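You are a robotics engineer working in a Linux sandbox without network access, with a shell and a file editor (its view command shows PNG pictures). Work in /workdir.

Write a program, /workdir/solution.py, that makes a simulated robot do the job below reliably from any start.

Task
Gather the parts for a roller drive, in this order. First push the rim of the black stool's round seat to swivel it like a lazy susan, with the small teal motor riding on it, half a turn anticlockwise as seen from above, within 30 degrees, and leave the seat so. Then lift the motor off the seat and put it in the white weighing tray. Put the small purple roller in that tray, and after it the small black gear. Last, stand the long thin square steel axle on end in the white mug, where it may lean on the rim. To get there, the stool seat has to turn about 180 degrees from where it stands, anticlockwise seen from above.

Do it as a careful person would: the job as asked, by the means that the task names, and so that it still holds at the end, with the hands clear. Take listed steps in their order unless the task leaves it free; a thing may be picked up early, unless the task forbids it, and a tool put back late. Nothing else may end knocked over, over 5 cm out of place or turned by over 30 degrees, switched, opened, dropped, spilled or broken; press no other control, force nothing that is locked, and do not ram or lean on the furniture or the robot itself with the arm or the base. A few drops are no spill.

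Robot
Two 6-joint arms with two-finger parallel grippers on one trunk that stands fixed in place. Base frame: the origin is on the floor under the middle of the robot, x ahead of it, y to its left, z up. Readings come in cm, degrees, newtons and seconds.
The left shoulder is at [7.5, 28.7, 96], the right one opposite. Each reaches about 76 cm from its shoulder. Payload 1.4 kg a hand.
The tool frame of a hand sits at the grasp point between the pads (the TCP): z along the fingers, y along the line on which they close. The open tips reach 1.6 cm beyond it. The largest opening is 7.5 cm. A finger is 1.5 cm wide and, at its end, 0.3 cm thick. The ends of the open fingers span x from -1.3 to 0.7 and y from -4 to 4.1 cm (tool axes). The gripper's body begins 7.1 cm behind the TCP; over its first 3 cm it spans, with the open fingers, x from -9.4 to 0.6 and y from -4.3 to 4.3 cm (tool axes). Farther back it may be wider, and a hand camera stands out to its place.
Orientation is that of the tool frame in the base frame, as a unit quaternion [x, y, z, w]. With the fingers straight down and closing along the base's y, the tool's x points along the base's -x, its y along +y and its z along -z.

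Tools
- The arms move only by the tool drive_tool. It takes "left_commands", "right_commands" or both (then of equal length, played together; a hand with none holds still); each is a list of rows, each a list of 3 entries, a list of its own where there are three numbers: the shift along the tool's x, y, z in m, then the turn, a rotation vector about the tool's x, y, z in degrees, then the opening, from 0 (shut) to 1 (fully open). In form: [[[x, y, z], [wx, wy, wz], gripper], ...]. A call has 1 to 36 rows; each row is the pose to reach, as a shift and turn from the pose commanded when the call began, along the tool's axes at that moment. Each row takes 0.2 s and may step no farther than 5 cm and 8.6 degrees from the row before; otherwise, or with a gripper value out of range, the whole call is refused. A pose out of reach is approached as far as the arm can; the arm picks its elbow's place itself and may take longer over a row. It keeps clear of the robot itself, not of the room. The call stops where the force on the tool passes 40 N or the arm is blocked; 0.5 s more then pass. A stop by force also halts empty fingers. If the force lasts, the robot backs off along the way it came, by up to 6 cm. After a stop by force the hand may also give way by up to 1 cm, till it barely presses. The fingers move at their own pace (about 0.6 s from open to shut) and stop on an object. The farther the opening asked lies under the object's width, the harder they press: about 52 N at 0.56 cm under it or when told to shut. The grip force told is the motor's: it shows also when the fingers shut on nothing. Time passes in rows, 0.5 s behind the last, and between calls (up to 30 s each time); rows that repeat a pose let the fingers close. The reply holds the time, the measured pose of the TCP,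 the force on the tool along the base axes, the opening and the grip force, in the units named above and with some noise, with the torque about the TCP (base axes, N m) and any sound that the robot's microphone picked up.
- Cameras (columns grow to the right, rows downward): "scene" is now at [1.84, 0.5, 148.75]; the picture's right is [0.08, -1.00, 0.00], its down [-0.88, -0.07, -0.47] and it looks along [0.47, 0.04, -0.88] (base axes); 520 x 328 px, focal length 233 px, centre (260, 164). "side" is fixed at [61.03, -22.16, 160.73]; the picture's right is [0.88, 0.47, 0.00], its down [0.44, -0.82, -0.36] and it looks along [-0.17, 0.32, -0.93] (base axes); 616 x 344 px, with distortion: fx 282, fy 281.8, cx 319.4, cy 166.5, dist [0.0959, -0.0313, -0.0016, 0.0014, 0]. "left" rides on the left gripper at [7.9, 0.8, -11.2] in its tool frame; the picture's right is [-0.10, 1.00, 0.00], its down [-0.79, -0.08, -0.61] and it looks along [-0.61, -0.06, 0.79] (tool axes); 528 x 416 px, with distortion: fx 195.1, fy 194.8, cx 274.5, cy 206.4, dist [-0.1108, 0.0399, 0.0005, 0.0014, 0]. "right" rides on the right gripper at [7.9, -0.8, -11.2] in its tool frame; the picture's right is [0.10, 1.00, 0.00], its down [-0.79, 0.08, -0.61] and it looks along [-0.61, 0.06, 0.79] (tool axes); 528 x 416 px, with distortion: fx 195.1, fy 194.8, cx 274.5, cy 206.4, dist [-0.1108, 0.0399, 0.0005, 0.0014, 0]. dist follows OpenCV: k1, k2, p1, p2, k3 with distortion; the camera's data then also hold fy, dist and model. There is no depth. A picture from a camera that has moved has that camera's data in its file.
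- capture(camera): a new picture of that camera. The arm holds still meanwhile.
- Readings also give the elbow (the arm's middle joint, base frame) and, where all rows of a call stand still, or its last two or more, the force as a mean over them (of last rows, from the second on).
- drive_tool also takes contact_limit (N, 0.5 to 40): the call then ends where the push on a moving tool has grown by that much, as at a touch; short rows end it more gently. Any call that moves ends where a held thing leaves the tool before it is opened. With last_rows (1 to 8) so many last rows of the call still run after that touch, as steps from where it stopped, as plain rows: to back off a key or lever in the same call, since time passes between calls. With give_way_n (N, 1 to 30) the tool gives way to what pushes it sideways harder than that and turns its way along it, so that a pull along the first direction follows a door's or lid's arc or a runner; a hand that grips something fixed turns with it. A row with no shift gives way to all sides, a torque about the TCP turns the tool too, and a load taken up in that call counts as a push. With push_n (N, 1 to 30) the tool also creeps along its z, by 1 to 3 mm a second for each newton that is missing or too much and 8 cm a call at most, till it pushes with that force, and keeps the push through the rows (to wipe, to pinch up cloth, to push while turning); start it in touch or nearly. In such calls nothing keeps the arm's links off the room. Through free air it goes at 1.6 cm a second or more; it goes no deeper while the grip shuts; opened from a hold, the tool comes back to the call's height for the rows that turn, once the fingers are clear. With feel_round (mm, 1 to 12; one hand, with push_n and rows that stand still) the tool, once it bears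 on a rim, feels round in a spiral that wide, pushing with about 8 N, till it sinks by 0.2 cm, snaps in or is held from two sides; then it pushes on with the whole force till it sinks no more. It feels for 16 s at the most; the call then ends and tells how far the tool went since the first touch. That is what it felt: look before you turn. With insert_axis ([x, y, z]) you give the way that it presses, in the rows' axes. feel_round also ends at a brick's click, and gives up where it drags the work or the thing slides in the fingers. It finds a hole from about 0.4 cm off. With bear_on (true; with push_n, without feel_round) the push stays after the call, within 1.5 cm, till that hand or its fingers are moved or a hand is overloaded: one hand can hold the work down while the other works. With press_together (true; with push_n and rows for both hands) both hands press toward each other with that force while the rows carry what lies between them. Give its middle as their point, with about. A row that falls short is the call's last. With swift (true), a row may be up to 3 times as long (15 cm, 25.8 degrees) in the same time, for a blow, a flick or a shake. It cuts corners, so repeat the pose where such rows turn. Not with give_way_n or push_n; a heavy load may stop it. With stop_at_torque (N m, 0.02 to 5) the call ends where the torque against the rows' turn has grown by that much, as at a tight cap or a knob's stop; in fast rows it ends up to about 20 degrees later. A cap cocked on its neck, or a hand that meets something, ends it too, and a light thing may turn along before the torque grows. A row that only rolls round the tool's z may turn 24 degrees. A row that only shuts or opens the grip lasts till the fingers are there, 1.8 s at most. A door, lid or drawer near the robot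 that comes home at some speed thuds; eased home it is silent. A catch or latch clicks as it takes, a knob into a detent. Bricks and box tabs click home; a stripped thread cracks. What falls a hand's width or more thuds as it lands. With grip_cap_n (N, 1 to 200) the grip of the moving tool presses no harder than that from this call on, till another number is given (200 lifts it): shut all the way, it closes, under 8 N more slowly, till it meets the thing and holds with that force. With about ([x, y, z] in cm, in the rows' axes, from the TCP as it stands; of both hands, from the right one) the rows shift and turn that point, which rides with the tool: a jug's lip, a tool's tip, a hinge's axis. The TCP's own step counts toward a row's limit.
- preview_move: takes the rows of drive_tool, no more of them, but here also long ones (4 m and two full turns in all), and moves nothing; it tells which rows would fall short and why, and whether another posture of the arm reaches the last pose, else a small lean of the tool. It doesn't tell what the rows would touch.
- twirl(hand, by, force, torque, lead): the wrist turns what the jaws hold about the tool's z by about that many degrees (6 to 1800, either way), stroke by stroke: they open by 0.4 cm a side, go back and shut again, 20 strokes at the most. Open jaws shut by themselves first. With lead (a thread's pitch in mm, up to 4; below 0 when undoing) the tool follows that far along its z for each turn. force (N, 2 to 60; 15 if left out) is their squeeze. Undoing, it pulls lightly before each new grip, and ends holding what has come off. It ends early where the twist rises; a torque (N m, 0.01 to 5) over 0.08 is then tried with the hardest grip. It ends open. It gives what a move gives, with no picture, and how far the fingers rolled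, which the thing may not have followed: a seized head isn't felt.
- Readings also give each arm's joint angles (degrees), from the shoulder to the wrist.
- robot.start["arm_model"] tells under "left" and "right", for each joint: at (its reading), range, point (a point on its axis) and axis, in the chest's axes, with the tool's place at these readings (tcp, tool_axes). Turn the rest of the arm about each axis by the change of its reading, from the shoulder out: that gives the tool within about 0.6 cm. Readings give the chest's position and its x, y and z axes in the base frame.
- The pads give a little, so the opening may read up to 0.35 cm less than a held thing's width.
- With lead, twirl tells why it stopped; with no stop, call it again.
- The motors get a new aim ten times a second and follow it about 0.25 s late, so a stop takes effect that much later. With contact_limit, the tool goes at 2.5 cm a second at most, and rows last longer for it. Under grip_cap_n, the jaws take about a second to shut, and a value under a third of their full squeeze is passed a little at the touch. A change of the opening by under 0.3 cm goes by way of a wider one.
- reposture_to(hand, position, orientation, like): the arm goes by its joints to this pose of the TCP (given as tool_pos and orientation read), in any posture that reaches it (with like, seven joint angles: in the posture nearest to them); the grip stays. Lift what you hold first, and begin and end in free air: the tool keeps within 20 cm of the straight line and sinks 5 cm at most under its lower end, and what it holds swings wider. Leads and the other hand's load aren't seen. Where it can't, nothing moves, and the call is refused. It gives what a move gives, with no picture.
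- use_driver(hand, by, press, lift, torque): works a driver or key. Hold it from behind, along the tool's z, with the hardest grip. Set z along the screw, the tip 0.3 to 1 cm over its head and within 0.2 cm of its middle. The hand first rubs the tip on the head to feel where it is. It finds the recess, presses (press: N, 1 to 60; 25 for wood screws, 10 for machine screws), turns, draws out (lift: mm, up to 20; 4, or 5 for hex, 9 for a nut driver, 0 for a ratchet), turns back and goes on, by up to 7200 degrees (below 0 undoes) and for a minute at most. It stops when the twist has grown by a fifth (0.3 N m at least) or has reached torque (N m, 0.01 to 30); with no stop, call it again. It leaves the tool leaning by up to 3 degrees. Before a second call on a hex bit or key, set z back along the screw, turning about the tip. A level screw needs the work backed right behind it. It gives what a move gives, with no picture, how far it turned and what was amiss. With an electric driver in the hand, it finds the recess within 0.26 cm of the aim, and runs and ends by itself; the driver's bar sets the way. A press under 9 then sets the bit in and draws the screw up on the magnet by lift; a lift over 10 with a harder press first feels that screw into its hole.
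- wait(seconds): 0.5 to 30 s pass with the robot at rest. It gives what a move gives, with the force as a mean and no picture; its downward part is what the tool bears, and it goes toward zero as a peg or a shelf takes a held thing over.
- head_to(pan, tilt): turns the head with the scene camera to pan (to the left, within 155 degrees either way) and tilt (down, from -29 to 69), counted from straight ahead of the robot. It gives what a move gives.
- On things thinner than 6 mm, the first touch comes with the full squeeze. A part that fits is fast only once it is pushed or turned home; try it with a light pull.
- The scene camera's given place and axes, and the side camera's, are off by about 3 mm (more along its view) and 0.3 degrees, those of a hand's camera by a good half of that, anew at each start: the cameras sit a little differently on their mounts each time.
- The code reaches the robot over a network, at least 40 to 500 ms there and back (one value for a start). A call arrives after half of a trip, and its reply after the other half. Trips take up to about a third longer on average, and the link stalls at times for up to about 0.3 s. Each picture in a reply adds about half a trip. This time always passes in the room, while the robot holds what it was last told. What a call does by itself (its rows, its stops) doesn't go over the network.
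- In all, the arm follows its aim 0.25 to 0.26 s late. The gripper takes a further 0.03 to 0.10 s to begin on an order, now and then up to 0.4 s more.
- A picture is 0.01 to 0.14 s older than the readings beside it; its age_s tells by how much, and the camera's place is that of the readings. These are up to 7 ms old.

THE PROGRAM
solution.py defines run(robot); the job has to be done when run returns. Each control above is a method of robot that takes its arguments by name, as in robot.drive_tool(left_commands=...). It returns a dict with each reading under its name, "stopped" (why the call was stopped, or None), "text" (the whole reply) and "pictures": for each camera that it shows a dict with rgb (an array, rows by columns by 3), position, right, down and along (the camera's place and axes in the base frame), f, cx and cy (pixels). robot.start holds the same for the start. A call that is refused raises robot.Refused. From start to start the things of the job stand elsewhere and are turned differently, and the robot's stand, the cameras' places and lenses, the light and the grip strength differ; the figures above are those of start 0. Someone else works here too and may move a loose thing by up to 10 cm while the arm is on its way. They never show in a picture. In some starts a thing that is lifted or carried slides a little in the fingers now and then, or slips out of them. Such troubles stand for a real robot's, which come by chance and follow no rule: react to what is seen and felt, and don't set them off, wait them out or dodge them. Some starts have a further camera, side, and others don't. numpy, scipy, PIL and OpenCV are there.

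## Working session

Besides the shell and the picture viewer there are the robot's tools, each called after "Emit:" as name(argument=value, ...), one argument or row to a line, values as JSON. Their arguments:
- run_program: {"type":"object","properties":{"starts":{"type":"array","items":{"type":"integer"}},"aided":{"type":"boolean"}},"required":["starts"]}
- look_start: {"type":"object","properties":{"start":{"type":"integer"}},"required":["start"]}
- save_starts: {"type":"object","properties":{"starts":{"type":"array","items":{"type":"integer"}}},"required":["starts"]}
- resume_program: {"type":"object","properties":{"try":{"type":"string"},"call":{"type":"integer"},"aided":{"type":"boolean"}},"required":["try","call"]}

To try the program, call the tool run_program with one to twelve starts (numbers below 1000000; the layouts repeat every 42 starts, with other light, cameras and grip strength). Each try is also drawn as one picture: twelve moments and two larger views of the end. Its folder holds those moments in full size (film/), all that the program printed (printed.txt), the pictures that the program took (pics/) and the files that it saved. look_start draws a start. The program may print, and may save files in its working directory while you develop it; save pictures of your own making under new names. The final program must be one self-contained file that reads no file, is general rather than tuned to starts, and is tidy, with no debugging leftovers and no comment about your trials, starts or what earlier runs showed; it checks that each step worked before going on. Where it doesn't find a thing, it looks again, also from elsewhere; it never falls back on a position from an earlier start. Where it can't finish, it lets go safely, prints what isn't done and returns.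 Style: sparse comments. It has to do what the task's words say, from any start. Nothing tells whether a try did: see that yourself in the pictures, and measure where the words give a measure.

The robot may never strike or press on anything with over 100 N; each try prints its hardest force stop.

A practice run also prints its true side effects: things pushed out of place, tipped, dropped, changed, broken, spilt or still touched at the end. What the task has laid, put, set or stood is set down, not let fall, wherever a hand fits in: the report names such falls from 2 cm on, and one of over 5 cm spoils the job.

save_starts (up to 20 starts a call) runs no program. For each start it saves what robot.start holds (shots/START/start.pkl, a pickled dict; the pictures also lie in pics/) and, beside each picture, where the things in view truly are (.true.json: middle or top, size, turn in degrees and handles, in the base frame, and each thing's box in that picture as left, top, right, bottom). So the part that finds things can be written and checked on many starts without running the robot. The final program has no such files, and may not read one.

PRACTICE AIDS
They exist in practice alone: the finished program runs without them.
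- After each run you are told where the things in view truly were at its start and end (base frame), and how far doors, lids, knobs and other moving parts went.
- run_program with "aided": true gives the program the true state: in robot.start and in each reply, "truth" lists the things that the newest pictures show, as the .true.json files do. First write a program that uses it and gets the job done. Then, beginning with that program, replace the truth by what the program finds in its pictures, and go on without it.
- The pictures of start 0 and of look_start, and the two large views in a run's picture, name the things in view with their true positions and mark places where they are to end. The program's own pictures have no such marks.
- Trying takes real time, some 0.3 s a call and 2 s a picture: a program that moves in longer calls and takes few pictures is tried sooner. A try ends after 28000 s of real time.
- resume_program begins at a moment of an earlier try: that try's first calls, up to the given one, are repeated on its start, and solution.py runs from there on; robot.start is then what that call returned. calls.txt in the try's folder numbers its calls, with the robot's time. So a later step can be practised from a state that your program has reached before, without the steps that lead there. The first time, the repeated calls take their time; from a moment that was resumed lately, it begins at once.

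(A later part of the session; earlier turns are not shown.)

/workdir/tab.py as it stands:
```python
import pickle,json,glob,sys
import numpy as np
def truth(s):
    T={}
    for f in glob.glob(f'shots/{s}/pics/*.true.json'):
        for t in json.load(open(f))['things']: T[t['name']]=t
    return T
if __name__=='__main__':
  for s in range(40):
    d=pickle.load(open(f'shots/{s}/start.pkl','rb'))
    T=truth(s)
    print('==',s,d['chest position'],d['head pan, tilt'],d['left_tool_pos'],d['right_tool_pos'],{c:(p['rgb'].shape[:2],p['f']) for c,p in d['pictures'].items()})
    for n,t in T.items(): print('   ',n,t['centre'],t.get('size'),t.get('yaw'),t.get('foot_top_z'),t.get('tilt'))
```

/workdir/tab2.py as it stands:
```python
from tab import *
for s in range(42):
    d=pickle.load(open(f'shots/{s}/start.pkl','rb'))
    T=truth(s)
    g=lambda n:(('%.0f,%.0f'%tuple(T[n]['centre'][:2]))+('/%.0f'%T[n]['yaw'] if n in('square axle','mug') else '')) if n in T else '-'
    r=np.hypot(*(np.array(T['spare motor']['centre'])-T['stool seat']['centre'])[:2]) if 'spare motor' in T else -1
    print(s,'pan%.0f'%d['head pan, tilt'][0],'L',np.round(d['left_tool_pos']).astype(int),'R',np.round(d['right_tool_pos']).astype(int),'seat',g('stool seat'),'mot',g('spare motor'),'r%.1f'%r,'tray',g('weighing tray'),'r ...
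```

```bash
cd /workdir && sed -n 132,175p src/g_job.py; cat src/x_dev.py src/x_exp.py; cat fake.py; cat runs/008_start1/out.txt | head -150
```

```text
        arm.set_grip(0)
        self.note(hand, "gripped " + name)  # DEBUG
        if not arm.holds(name):
            arm.set_grip(self.opening(name))
            raise Setback(f"the fingers missed the {name}")
        arm.held = name
        arm.held_at = (thing.pos - (arm.pos if name == "motor" else at_height(arm.pos, p[2]))) @ arm.axes * [1, 0, 1]
        ahead = unit(arm.axes.T @ heading(thing.yaw if name in ("motor", "axle") else bearing(axes[:, 1]) + 90) * [1, 0, 1])
        if name == "axle":
            ahead *= np.sign(ahead @ arm.held_at)
        arm.held_axes = rod_axes(np.degrees(np.arctan2(ahead[2], ahead[0])))
        del self.things[name]
        arm.settle(p + 1.8 * UP - 0.7 * axes[:, 2], axes, within=0.7, step=0.7)
        arm.line(hover, axes)
        self.note(hand, "lifted " + name)  # DEBUG

    # Setting down

    def fall_guess(self, hand, local):
        """How far a small part would have to fall at these spots of the tray."""
        tray = self.things["tray"]
        way = tray.local(BASE[hand])[:2] - local[..., :2]
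        pitch = np.radians(np.clip(30 + 3 * (73 - norm(way)), 10, 70))
        run = ((TRAY[:2] / 2 - local[..., :2] * np.sign(way)) / np.maximum(np.abs(unit(way)), 1e-6)).min(-1)
        return hinge(np.maximum(3.4 + 0.9 / np.cos(pitch) - run * np.tan(pitch), 2 - 0.26 * (np.degrees(pitch) - 30)))

    def tray_plan(self, hand, like=None):
        """The best way to leave the held part in the tray, or the best one like an earlier one; its TCP and tool axes."""
        arm, tray = self.arms[hand], self.things["tray"]
        name, load = arm.held, arm.load
        later = [part for part in PARTS[PARTS.index(name) + 1:]]
        inside = [self.things[part] for part in PARTS if self.in_tray(part)]

        def pose(u, v, fall, pitch, swing, roll):
            spot = tray.place(np.stack([u, v, fall + TRAY_FLOOR - TRAY[2] / 2], -1))
            axes = wrist_axes(hand, spot, pitch, swing, roll)
            under = (axes[..., 2, :] @ (load[:, :3] - arm.held_at).T - load[:, 3]).min(-1)
            return spot - np.multiply.outer(under, UP) - axes @ arm.held_at, axes

        def cost(u, v, fall, pitch, swing, roll, *spots):
            p, axes = pose(u, v, fall, pitch, swing, roll)
            total = self.pose_cost(hand, p, axes, arm.width + 0.5, load, wanted=1.0, near=0.5)
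            total += joint_cost(arm.solve(at_height(p, np.maximum(p[:, 2], tray.pos[2] + 5)), axes)[1]) / 20
            body = p[:, None] + load[:, :3] @ axes.transpose(0, 2, 1)
import pickle
class Dev:
    def __init__(s,robot):
        s.robot=robot; s.r=robot.start; s.log=[]; s.g={h:s.r[h+'_gripper_width']/7.5 for h in SIDE}
    def pose(s,h): return np.array(s.r[h+'_tool_pos']),Rotation.from_quat(s.r[h+'_orientation']).as_matrix()
    def q(s,h): return solve_joints(h,*s.pose(h))[0]
    def rows(s,h,P,R):
        p0,R0=s.pose(h)
        return [[(R0.T@(p-p0)/100).tolist(),rotvec(R0.T@r).tolist(),float(np.clip(s.g[h],0,1))] for p,r in zip(P,R)]
    def go(s,h,P,R,**k):
        for i in range(0,len(P),36):
            s.r=s.robot.drive_tool(**{h+'_commands':s.rows(h,P[i:i+36],R[i:i+36])},**k)
            if s.r['stopped']: print('stopped',s.r['stopped']); break
    def joints(s,h,q):
        q0=s.q(h); P,R=tool_pose(h,np.linspace(q0,q,50))
        n=int(max(norm(np.diff(P,axis=0)).max()*49/4,norm(rotvec(R[:-1].transpose(0,2,1)@R[1:])).max()*49/7))+2
        P,R=tool_pose(h,np.linspace(q0,q,n+1)[1:])
        for i in range(0,n,20): s.go(h,P[i:i+20],R[i:i+20])
    def line(s,h,p,R=None,step=2,**k):
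        p0,R0=s.pose(h); R=R0 if R is None else R; v=rotvec(R0.T@R)
        n=int(max(norm(p-p0)/step,norm(v)/6))+1; t=np.linspace(0,1,n+1)[1:,None]
        s.go(h,p0+t*(p-p0),R0@turn(t*v),**k)
    def to(s,h,p,R):
        q,m=solve_joints(h,np.array(p,float),R)
        if m<0: print('unreachable',p,q); return
        s.joints(h,q)
    def cap(s,c,tag=''):
        r=s.robot.capture(camera=c)
        s.log.append(dict(tag=tag,cam=c,pic=r['pictures'][c],truth=r.get('truth'),r={k:v for k,v in s.r.items() if k not in('pictures','truth')}))
    def save(s): pickle.dump(s.log,open('log.pkl','wb'))
def run(robot):
    spy=Spy(robot); j=Aided(spy); D=[]
    for h in SIDE: j.park(h)
    j.survey(); a=j.arms['left']; rng=np.random.default_rng(0)
    for q0 in ([-22,70,40,15,10,0],[-25,66,116,-42,-17,50]):
        q0=np.array(q0,float); j.travel('left',q0); q=q0
        for k in range(40):
            q=q0+rng.uniform(-1,1,6)*[2,2,4,4,4,4]
            p,r=tool_pose('left',q); a.line(p,r,step=0.7)
            D.append((q,a.joints,a.pos,a.axes,j.readings['left_contact_force']))
    j.park('left')
    pickle.dump(D,open('D.pkl','wb'))
# kinematic stand-in, to catch code errors and planning failures before a real try
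import sys,pickle,importlib,time
from solution import *
from tab import truth
class Fake:
    class Refused(Exception): pass
    def __init__(s,k):
        s.start=pickle.load(open(f'shots/{k}/start.pkl','rb')); s.T=truth(k); s.start['truth']=list(s.T.values())
        s.pose={h:(np.array(s.start[h+'_tool_pos']),Rotation.from_quat(s.start[h+'_orientation']).as_matrix()) for h in SIDE}
        s.w={h:7.5 for h in SIDE}; s.held={h:None for h in SIDE}; s.t=0; s.by=s.T['square axle']['yaw']
    def real(s,p): return at_height(p,75.7) if 70<p[2]<75.7 and (p-s.T['stool seat']['centre'])@heading(s.by)>4.5 else p
    def reply(s):
        r={'stopped':None,'truth':[dict(t) for t in s.T.values()],'time_s':round(s.t),'pictures':{c:None for c in('scene','left','right')}}
        for h,(p,R) in s.pose.items():
            p=s.real(p);q,m=solve_joints(h,p,R);k=SIDE[h]
            r.update({h+'_tool_pos':p,h+'_orientation':Rotation.from_matrix(R).as_quat(),h+'_gripper_width':s.w[h],h+'_joint angles':[-k*q[0],q[1],0,q[2],q[3],90+k*q[4],-k*q[5]]})
        return r
    def head_to(s,**k): return s.reply()
    capture=wait=head_to
    def drive_tool(s,**k):
        h='left' if 'left_commands' in k else 'right'; p0,R0=s.pose[h]
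        for a,b,g in k[h+'_commands']:
            p,R=p0+R0@a*100,R0@turn(b); pp,RR=s.pose[h]; s.t+=.2
            assert norm(p-pp)<=5 and norm(rotvec(RR.T@R))<=8.6,(norm(p-pp),norm(rotvec(RR.T@R)))
            q,m=solve_joints(h,p,R)
            if m<-3: print('  !! out of reach',q,m)
            c=np.array(s.T['stool seat']['centre'])
            if p[2]<49 and norm((p-c)[:2])<16.7:
                d=wrap(bearing(p-c)-bearing(pp-c)); t=s.T['spare motor']; t['centre']=c+rot(2,d)@(t['centre']-c); t['yaw']+=d
            s.pose[h]=p,R
        s.t+=.7; p=s.real(p)
        if g>0: s.held[h]=None; s.w[h]=g*7.5
        elif not s.held[h]:
            s.w[h]=0
            for n in GRIP_WIDTH:
                t=s.T[NAMES[n]]
                if norm(t['centre']-p)<(8 if n=='axle' else 2.8): s.held[h]=(t,(t['centre']-p)@R,R.T@heading(t['yaw'])); s.w[h]=GRIP_WIDTH[n]; break
        if s.held[h]: t,o,d=s.held[h]; t['centre']=(p+R@o).round(1); t['yaw']=bearing(R@d)
        return s.reply()
np.set_printoptions(precision=2,suppress=True,linewidth=200)
for k in sys.argv[1:]:
    t=time.time(); print('=====',k)
    try: Aided(Spy(Fake(int(k)))).work()
    except Setback as e: print('SETBACK',e)
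    print('cpu',time.time()-t)
  right tw 0 200.0..252.5 touch 16.8 end 16.0 z 47.7 droop [0. 0. 0.] F [-9.3, -4.3, 13.4] [-2.3, -1.6, 4.6] rot [-1.71  2.14 -0.51]
found motor [52.3, -3.5, 51.1] 0 t 28.4 call 13
stroke 47 turned 41
  right tw 0 200.0..252.5 touch 16.5 end 15.6 z 47.7 droop [0. 0. 0.] F [-9.3, -3.4, 14.4] [-5.8, -2.7, 7.5] rot [-1.49  1.85 -0.5 ]
found motor [56.0, 2.7, 51.1] 0 t 46.0 call 21
stroke 49 turned 38
  right tw 0 200.0..252.5 touch 16.7 end 15.4 z 47.9 droop [0. 0. 0.] F [-9.3, -5.2, 14.3] [-4.0, -2.8, 5.7] rot [-1.06  1.95 -0.2 ]
found motor [55.2, 9.6, 51.1] 0 t 63.7 call 29
stroke 49 turned 36
  right tw 0 212.5..250.0 touch 16.1 end 15.5 z 47.6 droop [0. 0. 0.] F [-9.4, -7.6, 17.1] [-3.3, -3.0, 4.4] rot [-1.57  2.91 -0.62]
found motor [51.9, 13.8, 51.1] 0 t 79.1 call 37
stroke 33 turned 28
  right tw 0 207.5..250.0 touch 16.3 end 15.5 z 47.8 droop [0. 0. 0.] F [-8.3, -6.7, 16.8] [-3.4, -2.3, 4.9] rot [-1.43  2.26 -0.54]
found motor [46.2, 16.1, 51.1] 0 t 94.7 call 45
stroke 38 turned 32
found motor [46.2, 16.1, 51.1] 0 t 94.7 call 46
pick motor left cost 0.3 z [ 0.63 -0.17 -0.76] y [0.29 0.96 0.02]
  gripped motor w 3.76 obj [46.2, 16.2, 51.1] tilt 0 in tool [-0.08  0.18  1.  ] call 56
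  lifted motor w 3.76 obj [42.9, 17.4, 55.2] tilt 4 in tool [0.04 0.28 0.91] call 60
tray plan motor cost 13.4 [-1.17 -0.43  1.58 24.84  9.12 -7.18  3.57 -2.47  2.95  2.08] q [-14.  88.  24.   3.  11.  -8.]
tray plan motor cost 11.8 [-1.13 -0.35  1.48 24.93  5.22 -4.11  3.66 -2.49  3.36  1.96] q [-13.  88.  25.   2.   6.  -5.]
lowered to [-0.21  0.07  0.16]
  down motor w 3.76 obj [78.1, 14.3, 78.0] tilt 22 in tool [ 0.42 -0.11  1.16] call 73
  released motor w 4.56 obj [78.7, 14.2, 75.9] tilt 0 in tool [7.96 0.21 6.14] call 77
found motor [78.7, 14.2, 75.9] 0 t 160.3 call 80
found roller [51.9, 9.8, 75.0] 0 t 160.3 call 81
pick roller left cost 0.0 z [ 0.41  0.29 -0.87] y [-0.58  0.81 -0.  ]
    lower 1.4 at [0.09 0.06 0.03] moved 0.06 droop [ 0.13  0.11 -0.53] F [-7.7, 2.8, 7.4] rot [ 0.31  0.02 -0.01]
  gripped roller w 2.36 obj [52.1, 9.7, 75.0] tilt 1 in tool [-0.06  0.12  0.89] call 91
  lifted roller w 2.36 obj [50.1, 8.7, 79.8] tilt 1 in tool [-0.16  0.26  1.14] call 95
tray plan roller cost 11.3 [  3.69   2.11   2.36  32.49   3.06 -17.83   3.59  -2.22] q [-15.  85.  27.  10.   3. -18.]
tray plan roller cost 10.6 [  3.77   2.21   2.21  32.61   0.68 -21.99   3.65  -2.18] q [-14.  86.  26.  11.  -0. -21.]
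lowered to [ 0.07 -0.05  0.09]
  down roller w 2.36 obj [75.4, 10.5, 77.4] tilt 32 in tool [0.14 0.32 0.95] call 108
  released roller w 3.16 obj [75.7, 10.0, 75.3] tilt 0 in tool [3.99 1.44 7.05] call 112
MOVED mug [-1.49 -2.3   0.  ] 3.0
found roller [75.7, 10.0, 75.3] 0 t 213.1 call 115
found gear [58.2, 14.3, 74.6] 0 t 213.1 call 116
pick gear left cost 0.2 z [ 0.39  0.45 -0.8 ] y [-0.75  0.66  0.  ]
    lower 1.4 at [0.12 0.   0.14] moved 0.06 droop [ 0.11  0.04 -0.56] F [-6.5, 3.3, 6.1] rot [ 0.17 -0.47 -0.12]
  gripped gear w 3.81 obj [58.3, 14.3, 74.6] tilt 0 in tool [0.09 0.04 1.32] call 126
  lifted gear w 3.81 obj [56.8, 12.4, 79.3] tilt 1 in tool [-0.    0.11  1.51] call 130
tray plan gear cost 10.5 [  3.67  -1.2    2.35  39.5   20.62 -16.48] q [-19.  81.  30.  19.  24. -20.]
tray plan gear cost 10.3 [  3.69  -1.22   2.37  39.86  19.97 -16.04] q [-19.  81.  30.  20.  24. -19.]
lowered to [ 0.09 -0.01  0.21]
  down gear w 3.81 obj [73.0, 13.5, 77.5] tilt 19 in tool [ 0.46 -0.02  1.35] call 143
  released gear w 4.61 obj [71.1, 13.7, 74.9] tilt 0 in tool [ 4.98 -0.11  6.41] call 147
MOVED tray [-1.6  0.3  0. ] -7.0
MOVED motor [-1.1 -0.1  0. ] -6.0
MOVED roller [-2.1  0.4  0. ] -7.0
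found gear [71.1, 13.7, 74.9] 0 t 264.8 call 150
face left [-178.23  -27.03  -46.29   30.68] 2.1205003437450327
face right [ 32.12  43.71 115.08  28.65] 3.6446717838083615
found axle [67.1, -15.0, 74.3] 0 t 295.3 call 161
pick axle right cost 12.8 z [ 0.39  0.   -0.92] y [0. 1. 0.]
    lower 1.4 at [0.11 0.05 0.5 ] moved 0.07 droop [-0.08 -0.02 -0.49] F [7.1, 1.8, 7.6] rot [ 0.1  -0.4  -0.05]
  gripped axle w 0.49 obj [67.2, -15.9, 74.3] tilt 0 in tool [-4.17 -0.89  3.94] call 173
  lifted axle w 0.49 obj [64.5, -16.3, 76.7] tilt 3 in tool [-4.25 -1.07  4.22] call 179
handover [ 59. -13.  84.  63. -16.  11.   1.  15.] 0.7020682432345113
  around axle w 5.51 obj [56.3, -17.3, 82.1] tilt 23 in tool [5.54 0.51 0.8 ] call 191
  both hold w 0.54 obj [56.3, -17.3, 82.1] tilt 23 in tool [5.56 0.43 0.77] call 193
  taken w 0.54 obj [56.3, -17.3, 82.0] tilt 22 in tool [5.57 0.49 0.79] call 196
standing 4.758953495150119e-06 [-18.  36. 109. -38.  30.  -9.] [ 0.  0. -1.]
face right [ 77.37  58.29 -66.57  29.95] 6.263667117279863e-05
foot off [-0.03  0.58 -0.  ]
foot off [ 0.26  0.55 -0.  ]
    lower 1.4 at [ 0.87 -0.17  0.57] moved 0.01 droop [ 0.29  0.14 -0.26] F [-1.9, 0.1, 5.1] rot [-1.01 -2.94  0.13]
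lowered 0.5702410267198843
foot off [-1.55  0.65  0.  ]
  standing w 0.54 obj [62.5, 20.0, 84.8] tilt 88 in tool [ 5.8  -0.19  0.86] call 218
  left standing w 7.5 obj [64.0, 20.9, 83.2] tilt 77 in tool [ 4.89 -0.07 11.74] call 224
cpu 13.676918882
```

```bash
cd /workdir && ls runs/008_start1 runs/008_start1/film; cat runs/008_start1/printed.txt | head; python3 tab2.py | head -60
```

```text
runs/008_start1:
calls.txt
film
film.png
log.pkl
out.txt
pics
printed.txt
solution.py

runs/008_start1/film:
00_0s.png
01_28s.png
02_57s.png
03_84s.png
04_116s.png
05_160s.png
06_201s.png
07_252s.png
08_329s.png
09_370s.png
10_385s.png
11_409s.png
0 pan4 L [ 26  10 103] R [ 26  -9 103] seat 45,0 mot 43,-8 r7.7 tray 70,7 rol 55,-8 gear 52,10 ax 67,-20/0 mug 55,23/123 lid 57,35 4
1 pan-3 L [ 25  11 103] R [ 40 -30  88] seat 45,5 mot 45,-6 r11.2 tray 78,14 rol 52,10 gear 58,14 ax 67,-15/0 mug 61,23/173 lid 57,40 4
2 pan22 L [ 30  15 103] R [ 26  -9 103] seat 50,5 mot 59,-3 r12.1 tray 71,9 rol 61,-6 gear 56,22 ax 72,-15/0 mug 77,21/0 lid 62,40 4
3 pan2 L [ 30  15 103] R [ 30 -15 103] seat 45,0 mot 48,-2 r3.9 tray 75,5 rol 54,-8 gear 52,0 ax 67,-20/0 mug 62,16/179 lid 57,35 4
4 pan-6 L [ 29  16 103] R [ 25 -12 103] seat 50,0 mot 47,6 r7.1 tray 72,3 rol 61,-12 gear 56,20 ax 72,-20/0 mug 70,17/166 lid 62,35 4
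5 pan-7 L [ 30  15 103] R [ 26  -7 103] seat 50,5 mot 57,6 r7.2 tray 79,19 rol 64,8 gear 56,11 ax 72,-15/0 mug 62,21/177 lid 62,40 4
6 pan-19 L [ 25  11 103] R [ 26  -8 103] seat 45,0 mot 49,6 r6.9 tray 76,7 rol 52,-2 gear 65,10 ax 67,-20/0 mug 56,19/-169 lid 57,35 4
7 pan12 L [ 29  15 103] R [ 29 -15 103] seat 45,0 mot 48,1 r2.6 tray 66,8 rol 54,-10 gear 55,8 ax 67,-20/0 mug 54,23/-68 lid 57,35 4
8 pan19 L [ 26   8 103] R [ 25 -12 103] seat 45,0 mot 54,4 r10.3 tray 68,3 rol 54,-12 gear 57,2 ax 67,-20/0 mug 56,18/65 lid 57,35 4
9 pan24 L [ 30  16 103] R [ 40 -30  88] seat 45,5 mot 52,13 r10.6 tray 67,11 rol 63,-4 gear 52,8 ax 67,-15/0 mug 67,25/0 lid 57,40 4
10 pan2 L [ 30  15 103] R [ 26  -8 103] seat 45,5 mot 56,8 r11.3 tray 67,7 rol 52,-11 gear 51,16 ax 67,-15/0 mug 69,22/15 lid 57,40 4
11 pan-7 L [ 25  10 103] R [ 26  -8 103] seat 45,0 mot 48,-1 r3.5 tray 64,6 rol 56,-6 gear 53,14 ax 67,-20/0 mug 67,18/6 lid 57,35 4
12 pan-16 L [ 25  11 103] R [ 29 -16 103] seat 50,-5 mot 53,2 r8.2 tray 78,8 rol 59,-14 gear 60,-7 ax 72,-25/0 mug 60,16/-24 lid 62,30 4
13 pan15 L [ 29  16 103] R [ 40 -30  88] seat 45,5 mot 45,2 r2.9 tray 77,7 rol 55,14 gear 53,24 ax 67,-15/0 mug 80,28/91 lid 57,40 4
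14 pan-49 L [ 32  30 102] R [ 24 -31 103] seat 39,-32 mot 43,-36 r6.1 tray 69,-50 rol 52,-41 gear 65,-36 ax 40,-62/-45 mug 62,-26/-138 lid - 4
15 pan7 L [ 25  10 103] R [ 26  -9 103] seat 45,0 mot 49,-2 r4.3 tray 73,3 rol 62,6 gear 53,10 ax 67,-20/0 mug 73,17/19 lid 57,35 4
16 pan-12 L [ 30  15 103] R [ 25 -11 103] seat 45,0 mot 43,-5 r5.3 tray 73,3 rol 57,1 gear 56,8 ax 67,-20/0 mug 70,15/0 lid 57,35 4
17 pan-6 L [ 26   9 103] R [ 26  -9 103] seat 45,0 mot 47,8 r8.5 tray 71,4 rol 59,-13 gear 56,-6 ax 67,-20/0 mug 55,22/118 lid 57,35 4
18 pan14 L [ 30  15 103] R [ 30 -16 103] seat 45,0 mot 47,5 r5.1 tray 74,5 rol 52,-7 gear 56,1 ax 67,-20/0 mug 67,18/5 lid 57,35 4
19 pan8 L [ 25  12 103] R [ 30 -15 102] seat 45,0 mot 48,-11 r10.9 tray 74,3 rol 55,-3 gear 58,6 ax 67,-20/0 mug 55,20/14 lid 57,35 4
20 pan-2 L [ 25  12 103] R [ 26  -9 103] seat 50,-5 mot 52,6 r11.1 tray 74,0 rol 65,-20 gear 58,12 ax 72,-25/0 mug 72,15/0 lid 62,30 4
21 pan22 L [ 25  10 103] R [ 26  -8 103] seat 45,0 mot 45,8 r8.2 tray 75,8 rol 59,-4 gear 65,3 ax 67,-20/0 mug 59,23/-90 lid 57,35 4
22 pan24 L [ 28  18 103] R [ 26  -9 103] seat 50,5 mot 56,3 r6.7 tray 78,9 rol 66,3 gear 58,10 ax 72,-15/0 mug 68,20/179 lid 62,40 4
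23 pan-20 L [ 26   9 103] R [ 30 -16 103] seat 50,-5 mot 54,-15 r10.9 tray 75,0 rol 57,-9 gear 58,14 ax 72,-25/0 mug 72,15/0 lid 62,30 4
24 pan8 L [ 25  10 103] R [ 25 -11 103] seat 45,5 mot 57,5 r11.7 tray 76,10 rol 60,-1 gear 65,6 ax 67,-15/0 mug 72,21/-170 lid - 4
25 pan-13 L [ 29  17 103] R [ 25 -11 103] seat 45,0 mot 43,8 r8.5 tray 68,2 rol 55,0 gear 52,13 ax 67,-20/0 mug 78,16/6 lid 57,35 4
26 pan-13 L [ 26  10 103] R [ 25 -11 103] seat 45,0 mot 48,-0 r3.4 tray 77,4 rol 62,-12 gear 52,7 ax 67,-20/0 mug 73,18/-165 lid 57,35 4
27 pan-8 L [ 26   9 103] R [ 25 -11 103] seat 50,0 mot 54,-0 r3.9 tray 76,6 rol 61,-0 gear 57,20 ax 72,-20/0 mug 62,11/175 lid 62,35 4
28 pan25 L [ 28  17 103] R [ 26 -10 103] seat 45,5 mot 48,16 r11.6 tray 70,8 rol 62,1 gear 54,15 ax 67,-15/0 mug 69,21/-90 lid 57,40 4
29 pan14 L [ 25  12 103] R [ 26  -9 103] seat 45,0 mot 55,1 r10.4 tray 72,6 rol 59,-2 gear 52,11 ax 67,-20/0 mug 67,20/0 lid 57,35 4
30 pan-6 L [ 25  10 103] R [ 26  -7 103] seat 45,0 mot 46,6 r6.3 tray 67,7 rol 56,3 gear 52,13 ax 67,-20/0 mug 67,20/0 lid 57,35 4
31 pan3 L [ 32  24 103] R [ 26  -8 103] seat 45,5 mot 49,6 r4.1 tray 71,12 rol 53,6 gear 57,23 ax 67,-15/0 mug 67,25/0 lid 57,40 4
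32 pan-7 L [ 29  17 103] R [ 26  -9 103] seat 45,5 mot 50,-4 r10.8 tray 72,8 rol 52,-8 gear 59,12 ax 67,-15/0 mug 62,22/-175 lid 57,40 4
33 pan14 L [ 25  10 103] R [ 25 -11 103] seat 45,0 mot 51,4 r6.8 tray 70,3 rol 59,-5 gear 53,14 ax 67,-20/0 mug 69,17/16 lid 57,35 4
34 pan-44 L [ 31  30 103] R [ 24 -31 103] seat 39,-32 mot 37,-34 r2.4 tray 71,-46 rol 48,-40 gear 52,-35 ax 40,-62/-45 mug 60,-28/145 lid - 4
35 pan-3 L [ 30  15 103] R [ 25 -11 103] seat 45,5 mot 45,4 r0.5 tray 80,15 rol 55,-11 gear 56,11 ax 67,-15/0 mug 62,21/146 lid 57,40 4
36 pan12 L [ 28  18 103] R [ 25 -10 103] seat 50,0 mot 47,2 r3.8 tray 78,8 rol 62,2 gear 62,12 ax 72,-20/0 mug 72,20/0 lid 62,35 4
37 pan12 L [ 30  15 103] R [ 40 -30  88] seat 50,5 mot 54,15 r10.7 tray 78,16 rol 57,2 gear 63,8 ax 72,-15/0 mug 61,22/-167 lid 62,40 4
38 pan8 L [ 26   9 103] R [ 25 -11 103] seat 50,-5 mot 57,-3 r7.2 tray 69,2 rol 56,1 gear 58,14 ax 72,-25/0 mug 72,15/0 lid 62,30 4
39 pan-27 L [ 30  30 102] R [ 24 -34 103] seat 46,-25 mot 55,-26 r8.8 tray 78,-35 rol 57,-37 gear 53,-27 ax 47,-54/-45 mug 68,-20/44 lid - 4
40 pan-4 L [ 26   9 103] R [ 26  -9 103] seat 45,0 mot 51,2 r6.7 tray 68,2 rol 55,-10 gear 51,13 ax 67,-20/0 mug 66,16/1 lid 57,35 4
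41 pan16 L [ 30  15 103] R [ 26  -9 103] seat 45,5 mot 50,-6 r11.8 tray 71,10 rol 52,-2 gear 52,17 ax 67,-15/0 mug 64,22/11 lid 57,40 4
```

View /workdir/start0/pics/000_scene.png

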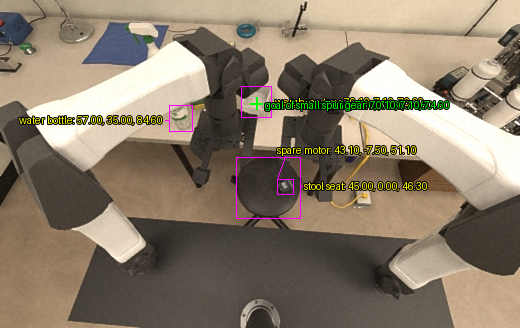

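```bash
cd /workdir && grep -h "around axle\|Setback" runs/00[78]*/out.txt runs/011*/out.txt | cut -c1-170
```

```text
  around axle w 4.0 obj [56.3, -17.8, 82.2] tilt 14 in tool [5.36 0.65 1.42] call 199
    raise Setback(f"the fingers missed the {name}")
<run_path>.Setback: the fingers missed the axle
  around axle w 5.51 obj [56.3, -17.3, 82.1] tilt 23 in tool [5.54 0.51 0.8 ] call 191
  around axle w 5.46 obj [56.2, -18.5, 82.6] tilt 17 in tool [5.05 0.19 0.91] call 178
Setback: stopped in row 5 (left hand): the force on the tool passed its limit at 40 N (the readings are from after the stop); the commanded pose is now the measured one
Setback: stopped in row 5 (left hand): the force on the tool passed its limit at 40 N (the readings are from after the stop); the commanded pose is now the measured one
Setback: stopped in row 2 (left hand): the force on the tool passed its limit at 40 N (the readings are from after the stop); the commanded pose is now the measured one
Setback: stopped in row 6 (left hand): the force on the tool passed its limit at 40 N (the readings are from after the stop); the commanded pose is now the measured one
Setback: stopped in row 2 (left hand): the force on the tool passed its limit at 40 N (the readings are from after the stop); the commanded pose is now the measured one
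Setback: stopped in row 2 (left hand): the force on the tool passed its limit at 40 N (the readings are from after the stop); the commanded pose is now the measured one
Setback: stopped in row 3 (left hand): the force on the tool passed its limit at 40 N (the readings are from after the stop); the commanded pose is now the measured one
Setback: stopped in row 5 (left hand): the force on the tool passed its limit at 40 N (the readings are from after the stop); the commanded pose is now the measured one
Setback: moved
Setback: stopped in row 4 (left hand): the force on the tool passed its limit at 40 N (the readings are from after the stop); the commanded pose is now the measured one
Setback: moved
Setback: stopped in row 4 (left hand): the force on the tool passed its limit at 40 N (the readings are from after the stop); the commanded pose is now the measured one
Setback: stopped in row 1 (left hand): the force on the tool passed its limit at 40 N (the readings are from after the stop); the commanded pose is now the measured one
Setback: stopped in row 4 (left hand): the force on the tool passed its limit at 40 N (the readings are from after the stop); the commanded pose is now the measured one
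Setback: stopped in row 4 (left hand): the force on the tool passed its limit at 40 N (the readings are from after the stop); the commanded pose is now the measured one
Setback: stopped in row 4 (left hand): the force on the tool passed its limit at 40 N (the readings are from after the stop); the commanded pose is now the measured one
Setback: stopped in row 4 (left hand): the force on the tool passed its limit at 40 N (the readings are from after the stop); the commanded pose is now the measured one
Setback: stopped in row 4 (left hand): the force on the tool passed its limit at 40 N (the readings are from after the stop); the commanded pose is now the measured one
Setback: stopped in row 6 (left hand): the arm was blocked; the commanded pose is now the measured one
  around axle w 5.52 obj [67.1, -15.0, 74.3] tilt 0 in tool [ 22.91  -8.02 -11.19] call 238
Setback: the fingers missed the axle
  around axle w 5.52 obj [67.1, -15.0, 74.3] tilt 0 in tool [ 22.87  -7.97 -11.25] call 255
Setback: the fingers missed the axle
  around axle w 5.49 obj [67.1, -15.0, 74.3] tilt 0 in tool [ 22.85  -7.99 -11.34] call 272
Setback: the fingers missed the axle
  around axle w 5.55 obj [67.1, -15.0, 74.3] tilt 0 in tool [ 22.93  -7.98 -11.28] call 289
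Setback: the fingers missed the axle
  around axle w 5.52 obj [67.1, -15.0, 74.3] tilt 0 in tool [ 22.9   -8.03 -11.38] call 306
Setback: the fingers missed the axle
  around axle w 5.52 obj [67.1, -15.0, 74.3] tilt 0 in tool [ 22.96  -7.96 -11.22] call 323
Setback: the fingers missed the axle
  around axle w 5.52 obj [67.1, -15.0, 74.3] tilt 0 in tool [ 22.86  -7.99 -11.26] call 338
Setback: the fingers missed the axle
  around axle w 5.55 obj [67.1, -15.0, 74.3] tilt 0 in tool [ 22.86  -7.92 -11.21] call 355
Setback: the fingers missed the axle
  around axle w 5.5 obj [60.4, -10.3, 82.6] tilt 17 in tool [ 5.27  0.19 -0.06] call 188
Setback: moved
Setback: the axle slipped out of the right hand
Setback: stopped in row 2 (right hand): the held thing left the tool; the commanded pose is now the measured one
  around axle w 5.49 obj [60.4, -15.4, 82.0] tilt 20 in tool [5.4  1.13 0.36] call 219
Setback: stopped in row 8 (left hand): the force on the tool passed its limit at 40 N (the readings are from after the stop); the commanded pose is now the measured one
Setback: moved
Setback: moved
Setback: the axle slipped out of the right hand
Setback: stopped in row 1 (right hand): the held thing left the tool; the commanded pose is now the measured one
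  around axle w 5.51 obj [60.8, -16.5, 83.4] tilt 23 in tool [4.25 0.28 0.06] call 268
  around axle w 5.51 obj [56.0, -17.7, 83.1] tilt 20 in tool [ 5.31 -0.25  0.38] call 189
  around axle w 5.5 obj [56.1, -11.8, 83.0] tilt 15 in tool [ 4.46 -0.08  0.5 ] call 179
  around axle w 5.5 obj [60.5, -8.2, 81.4] tilt 24 in tool [5.61 1.   1.08] call 185
Setback: the axle slipped out of the right hand
Setback: stopped in row 1 (right hand): the held thing left the tool; the commanded pose is now the measured one
  around axle w 5.49 obj [60.8, -3.7, 81.9] tilt 16 in tool [4.65 0.67 0.66] call 193grep: runs/011*/out.txt: No such file or directory
```

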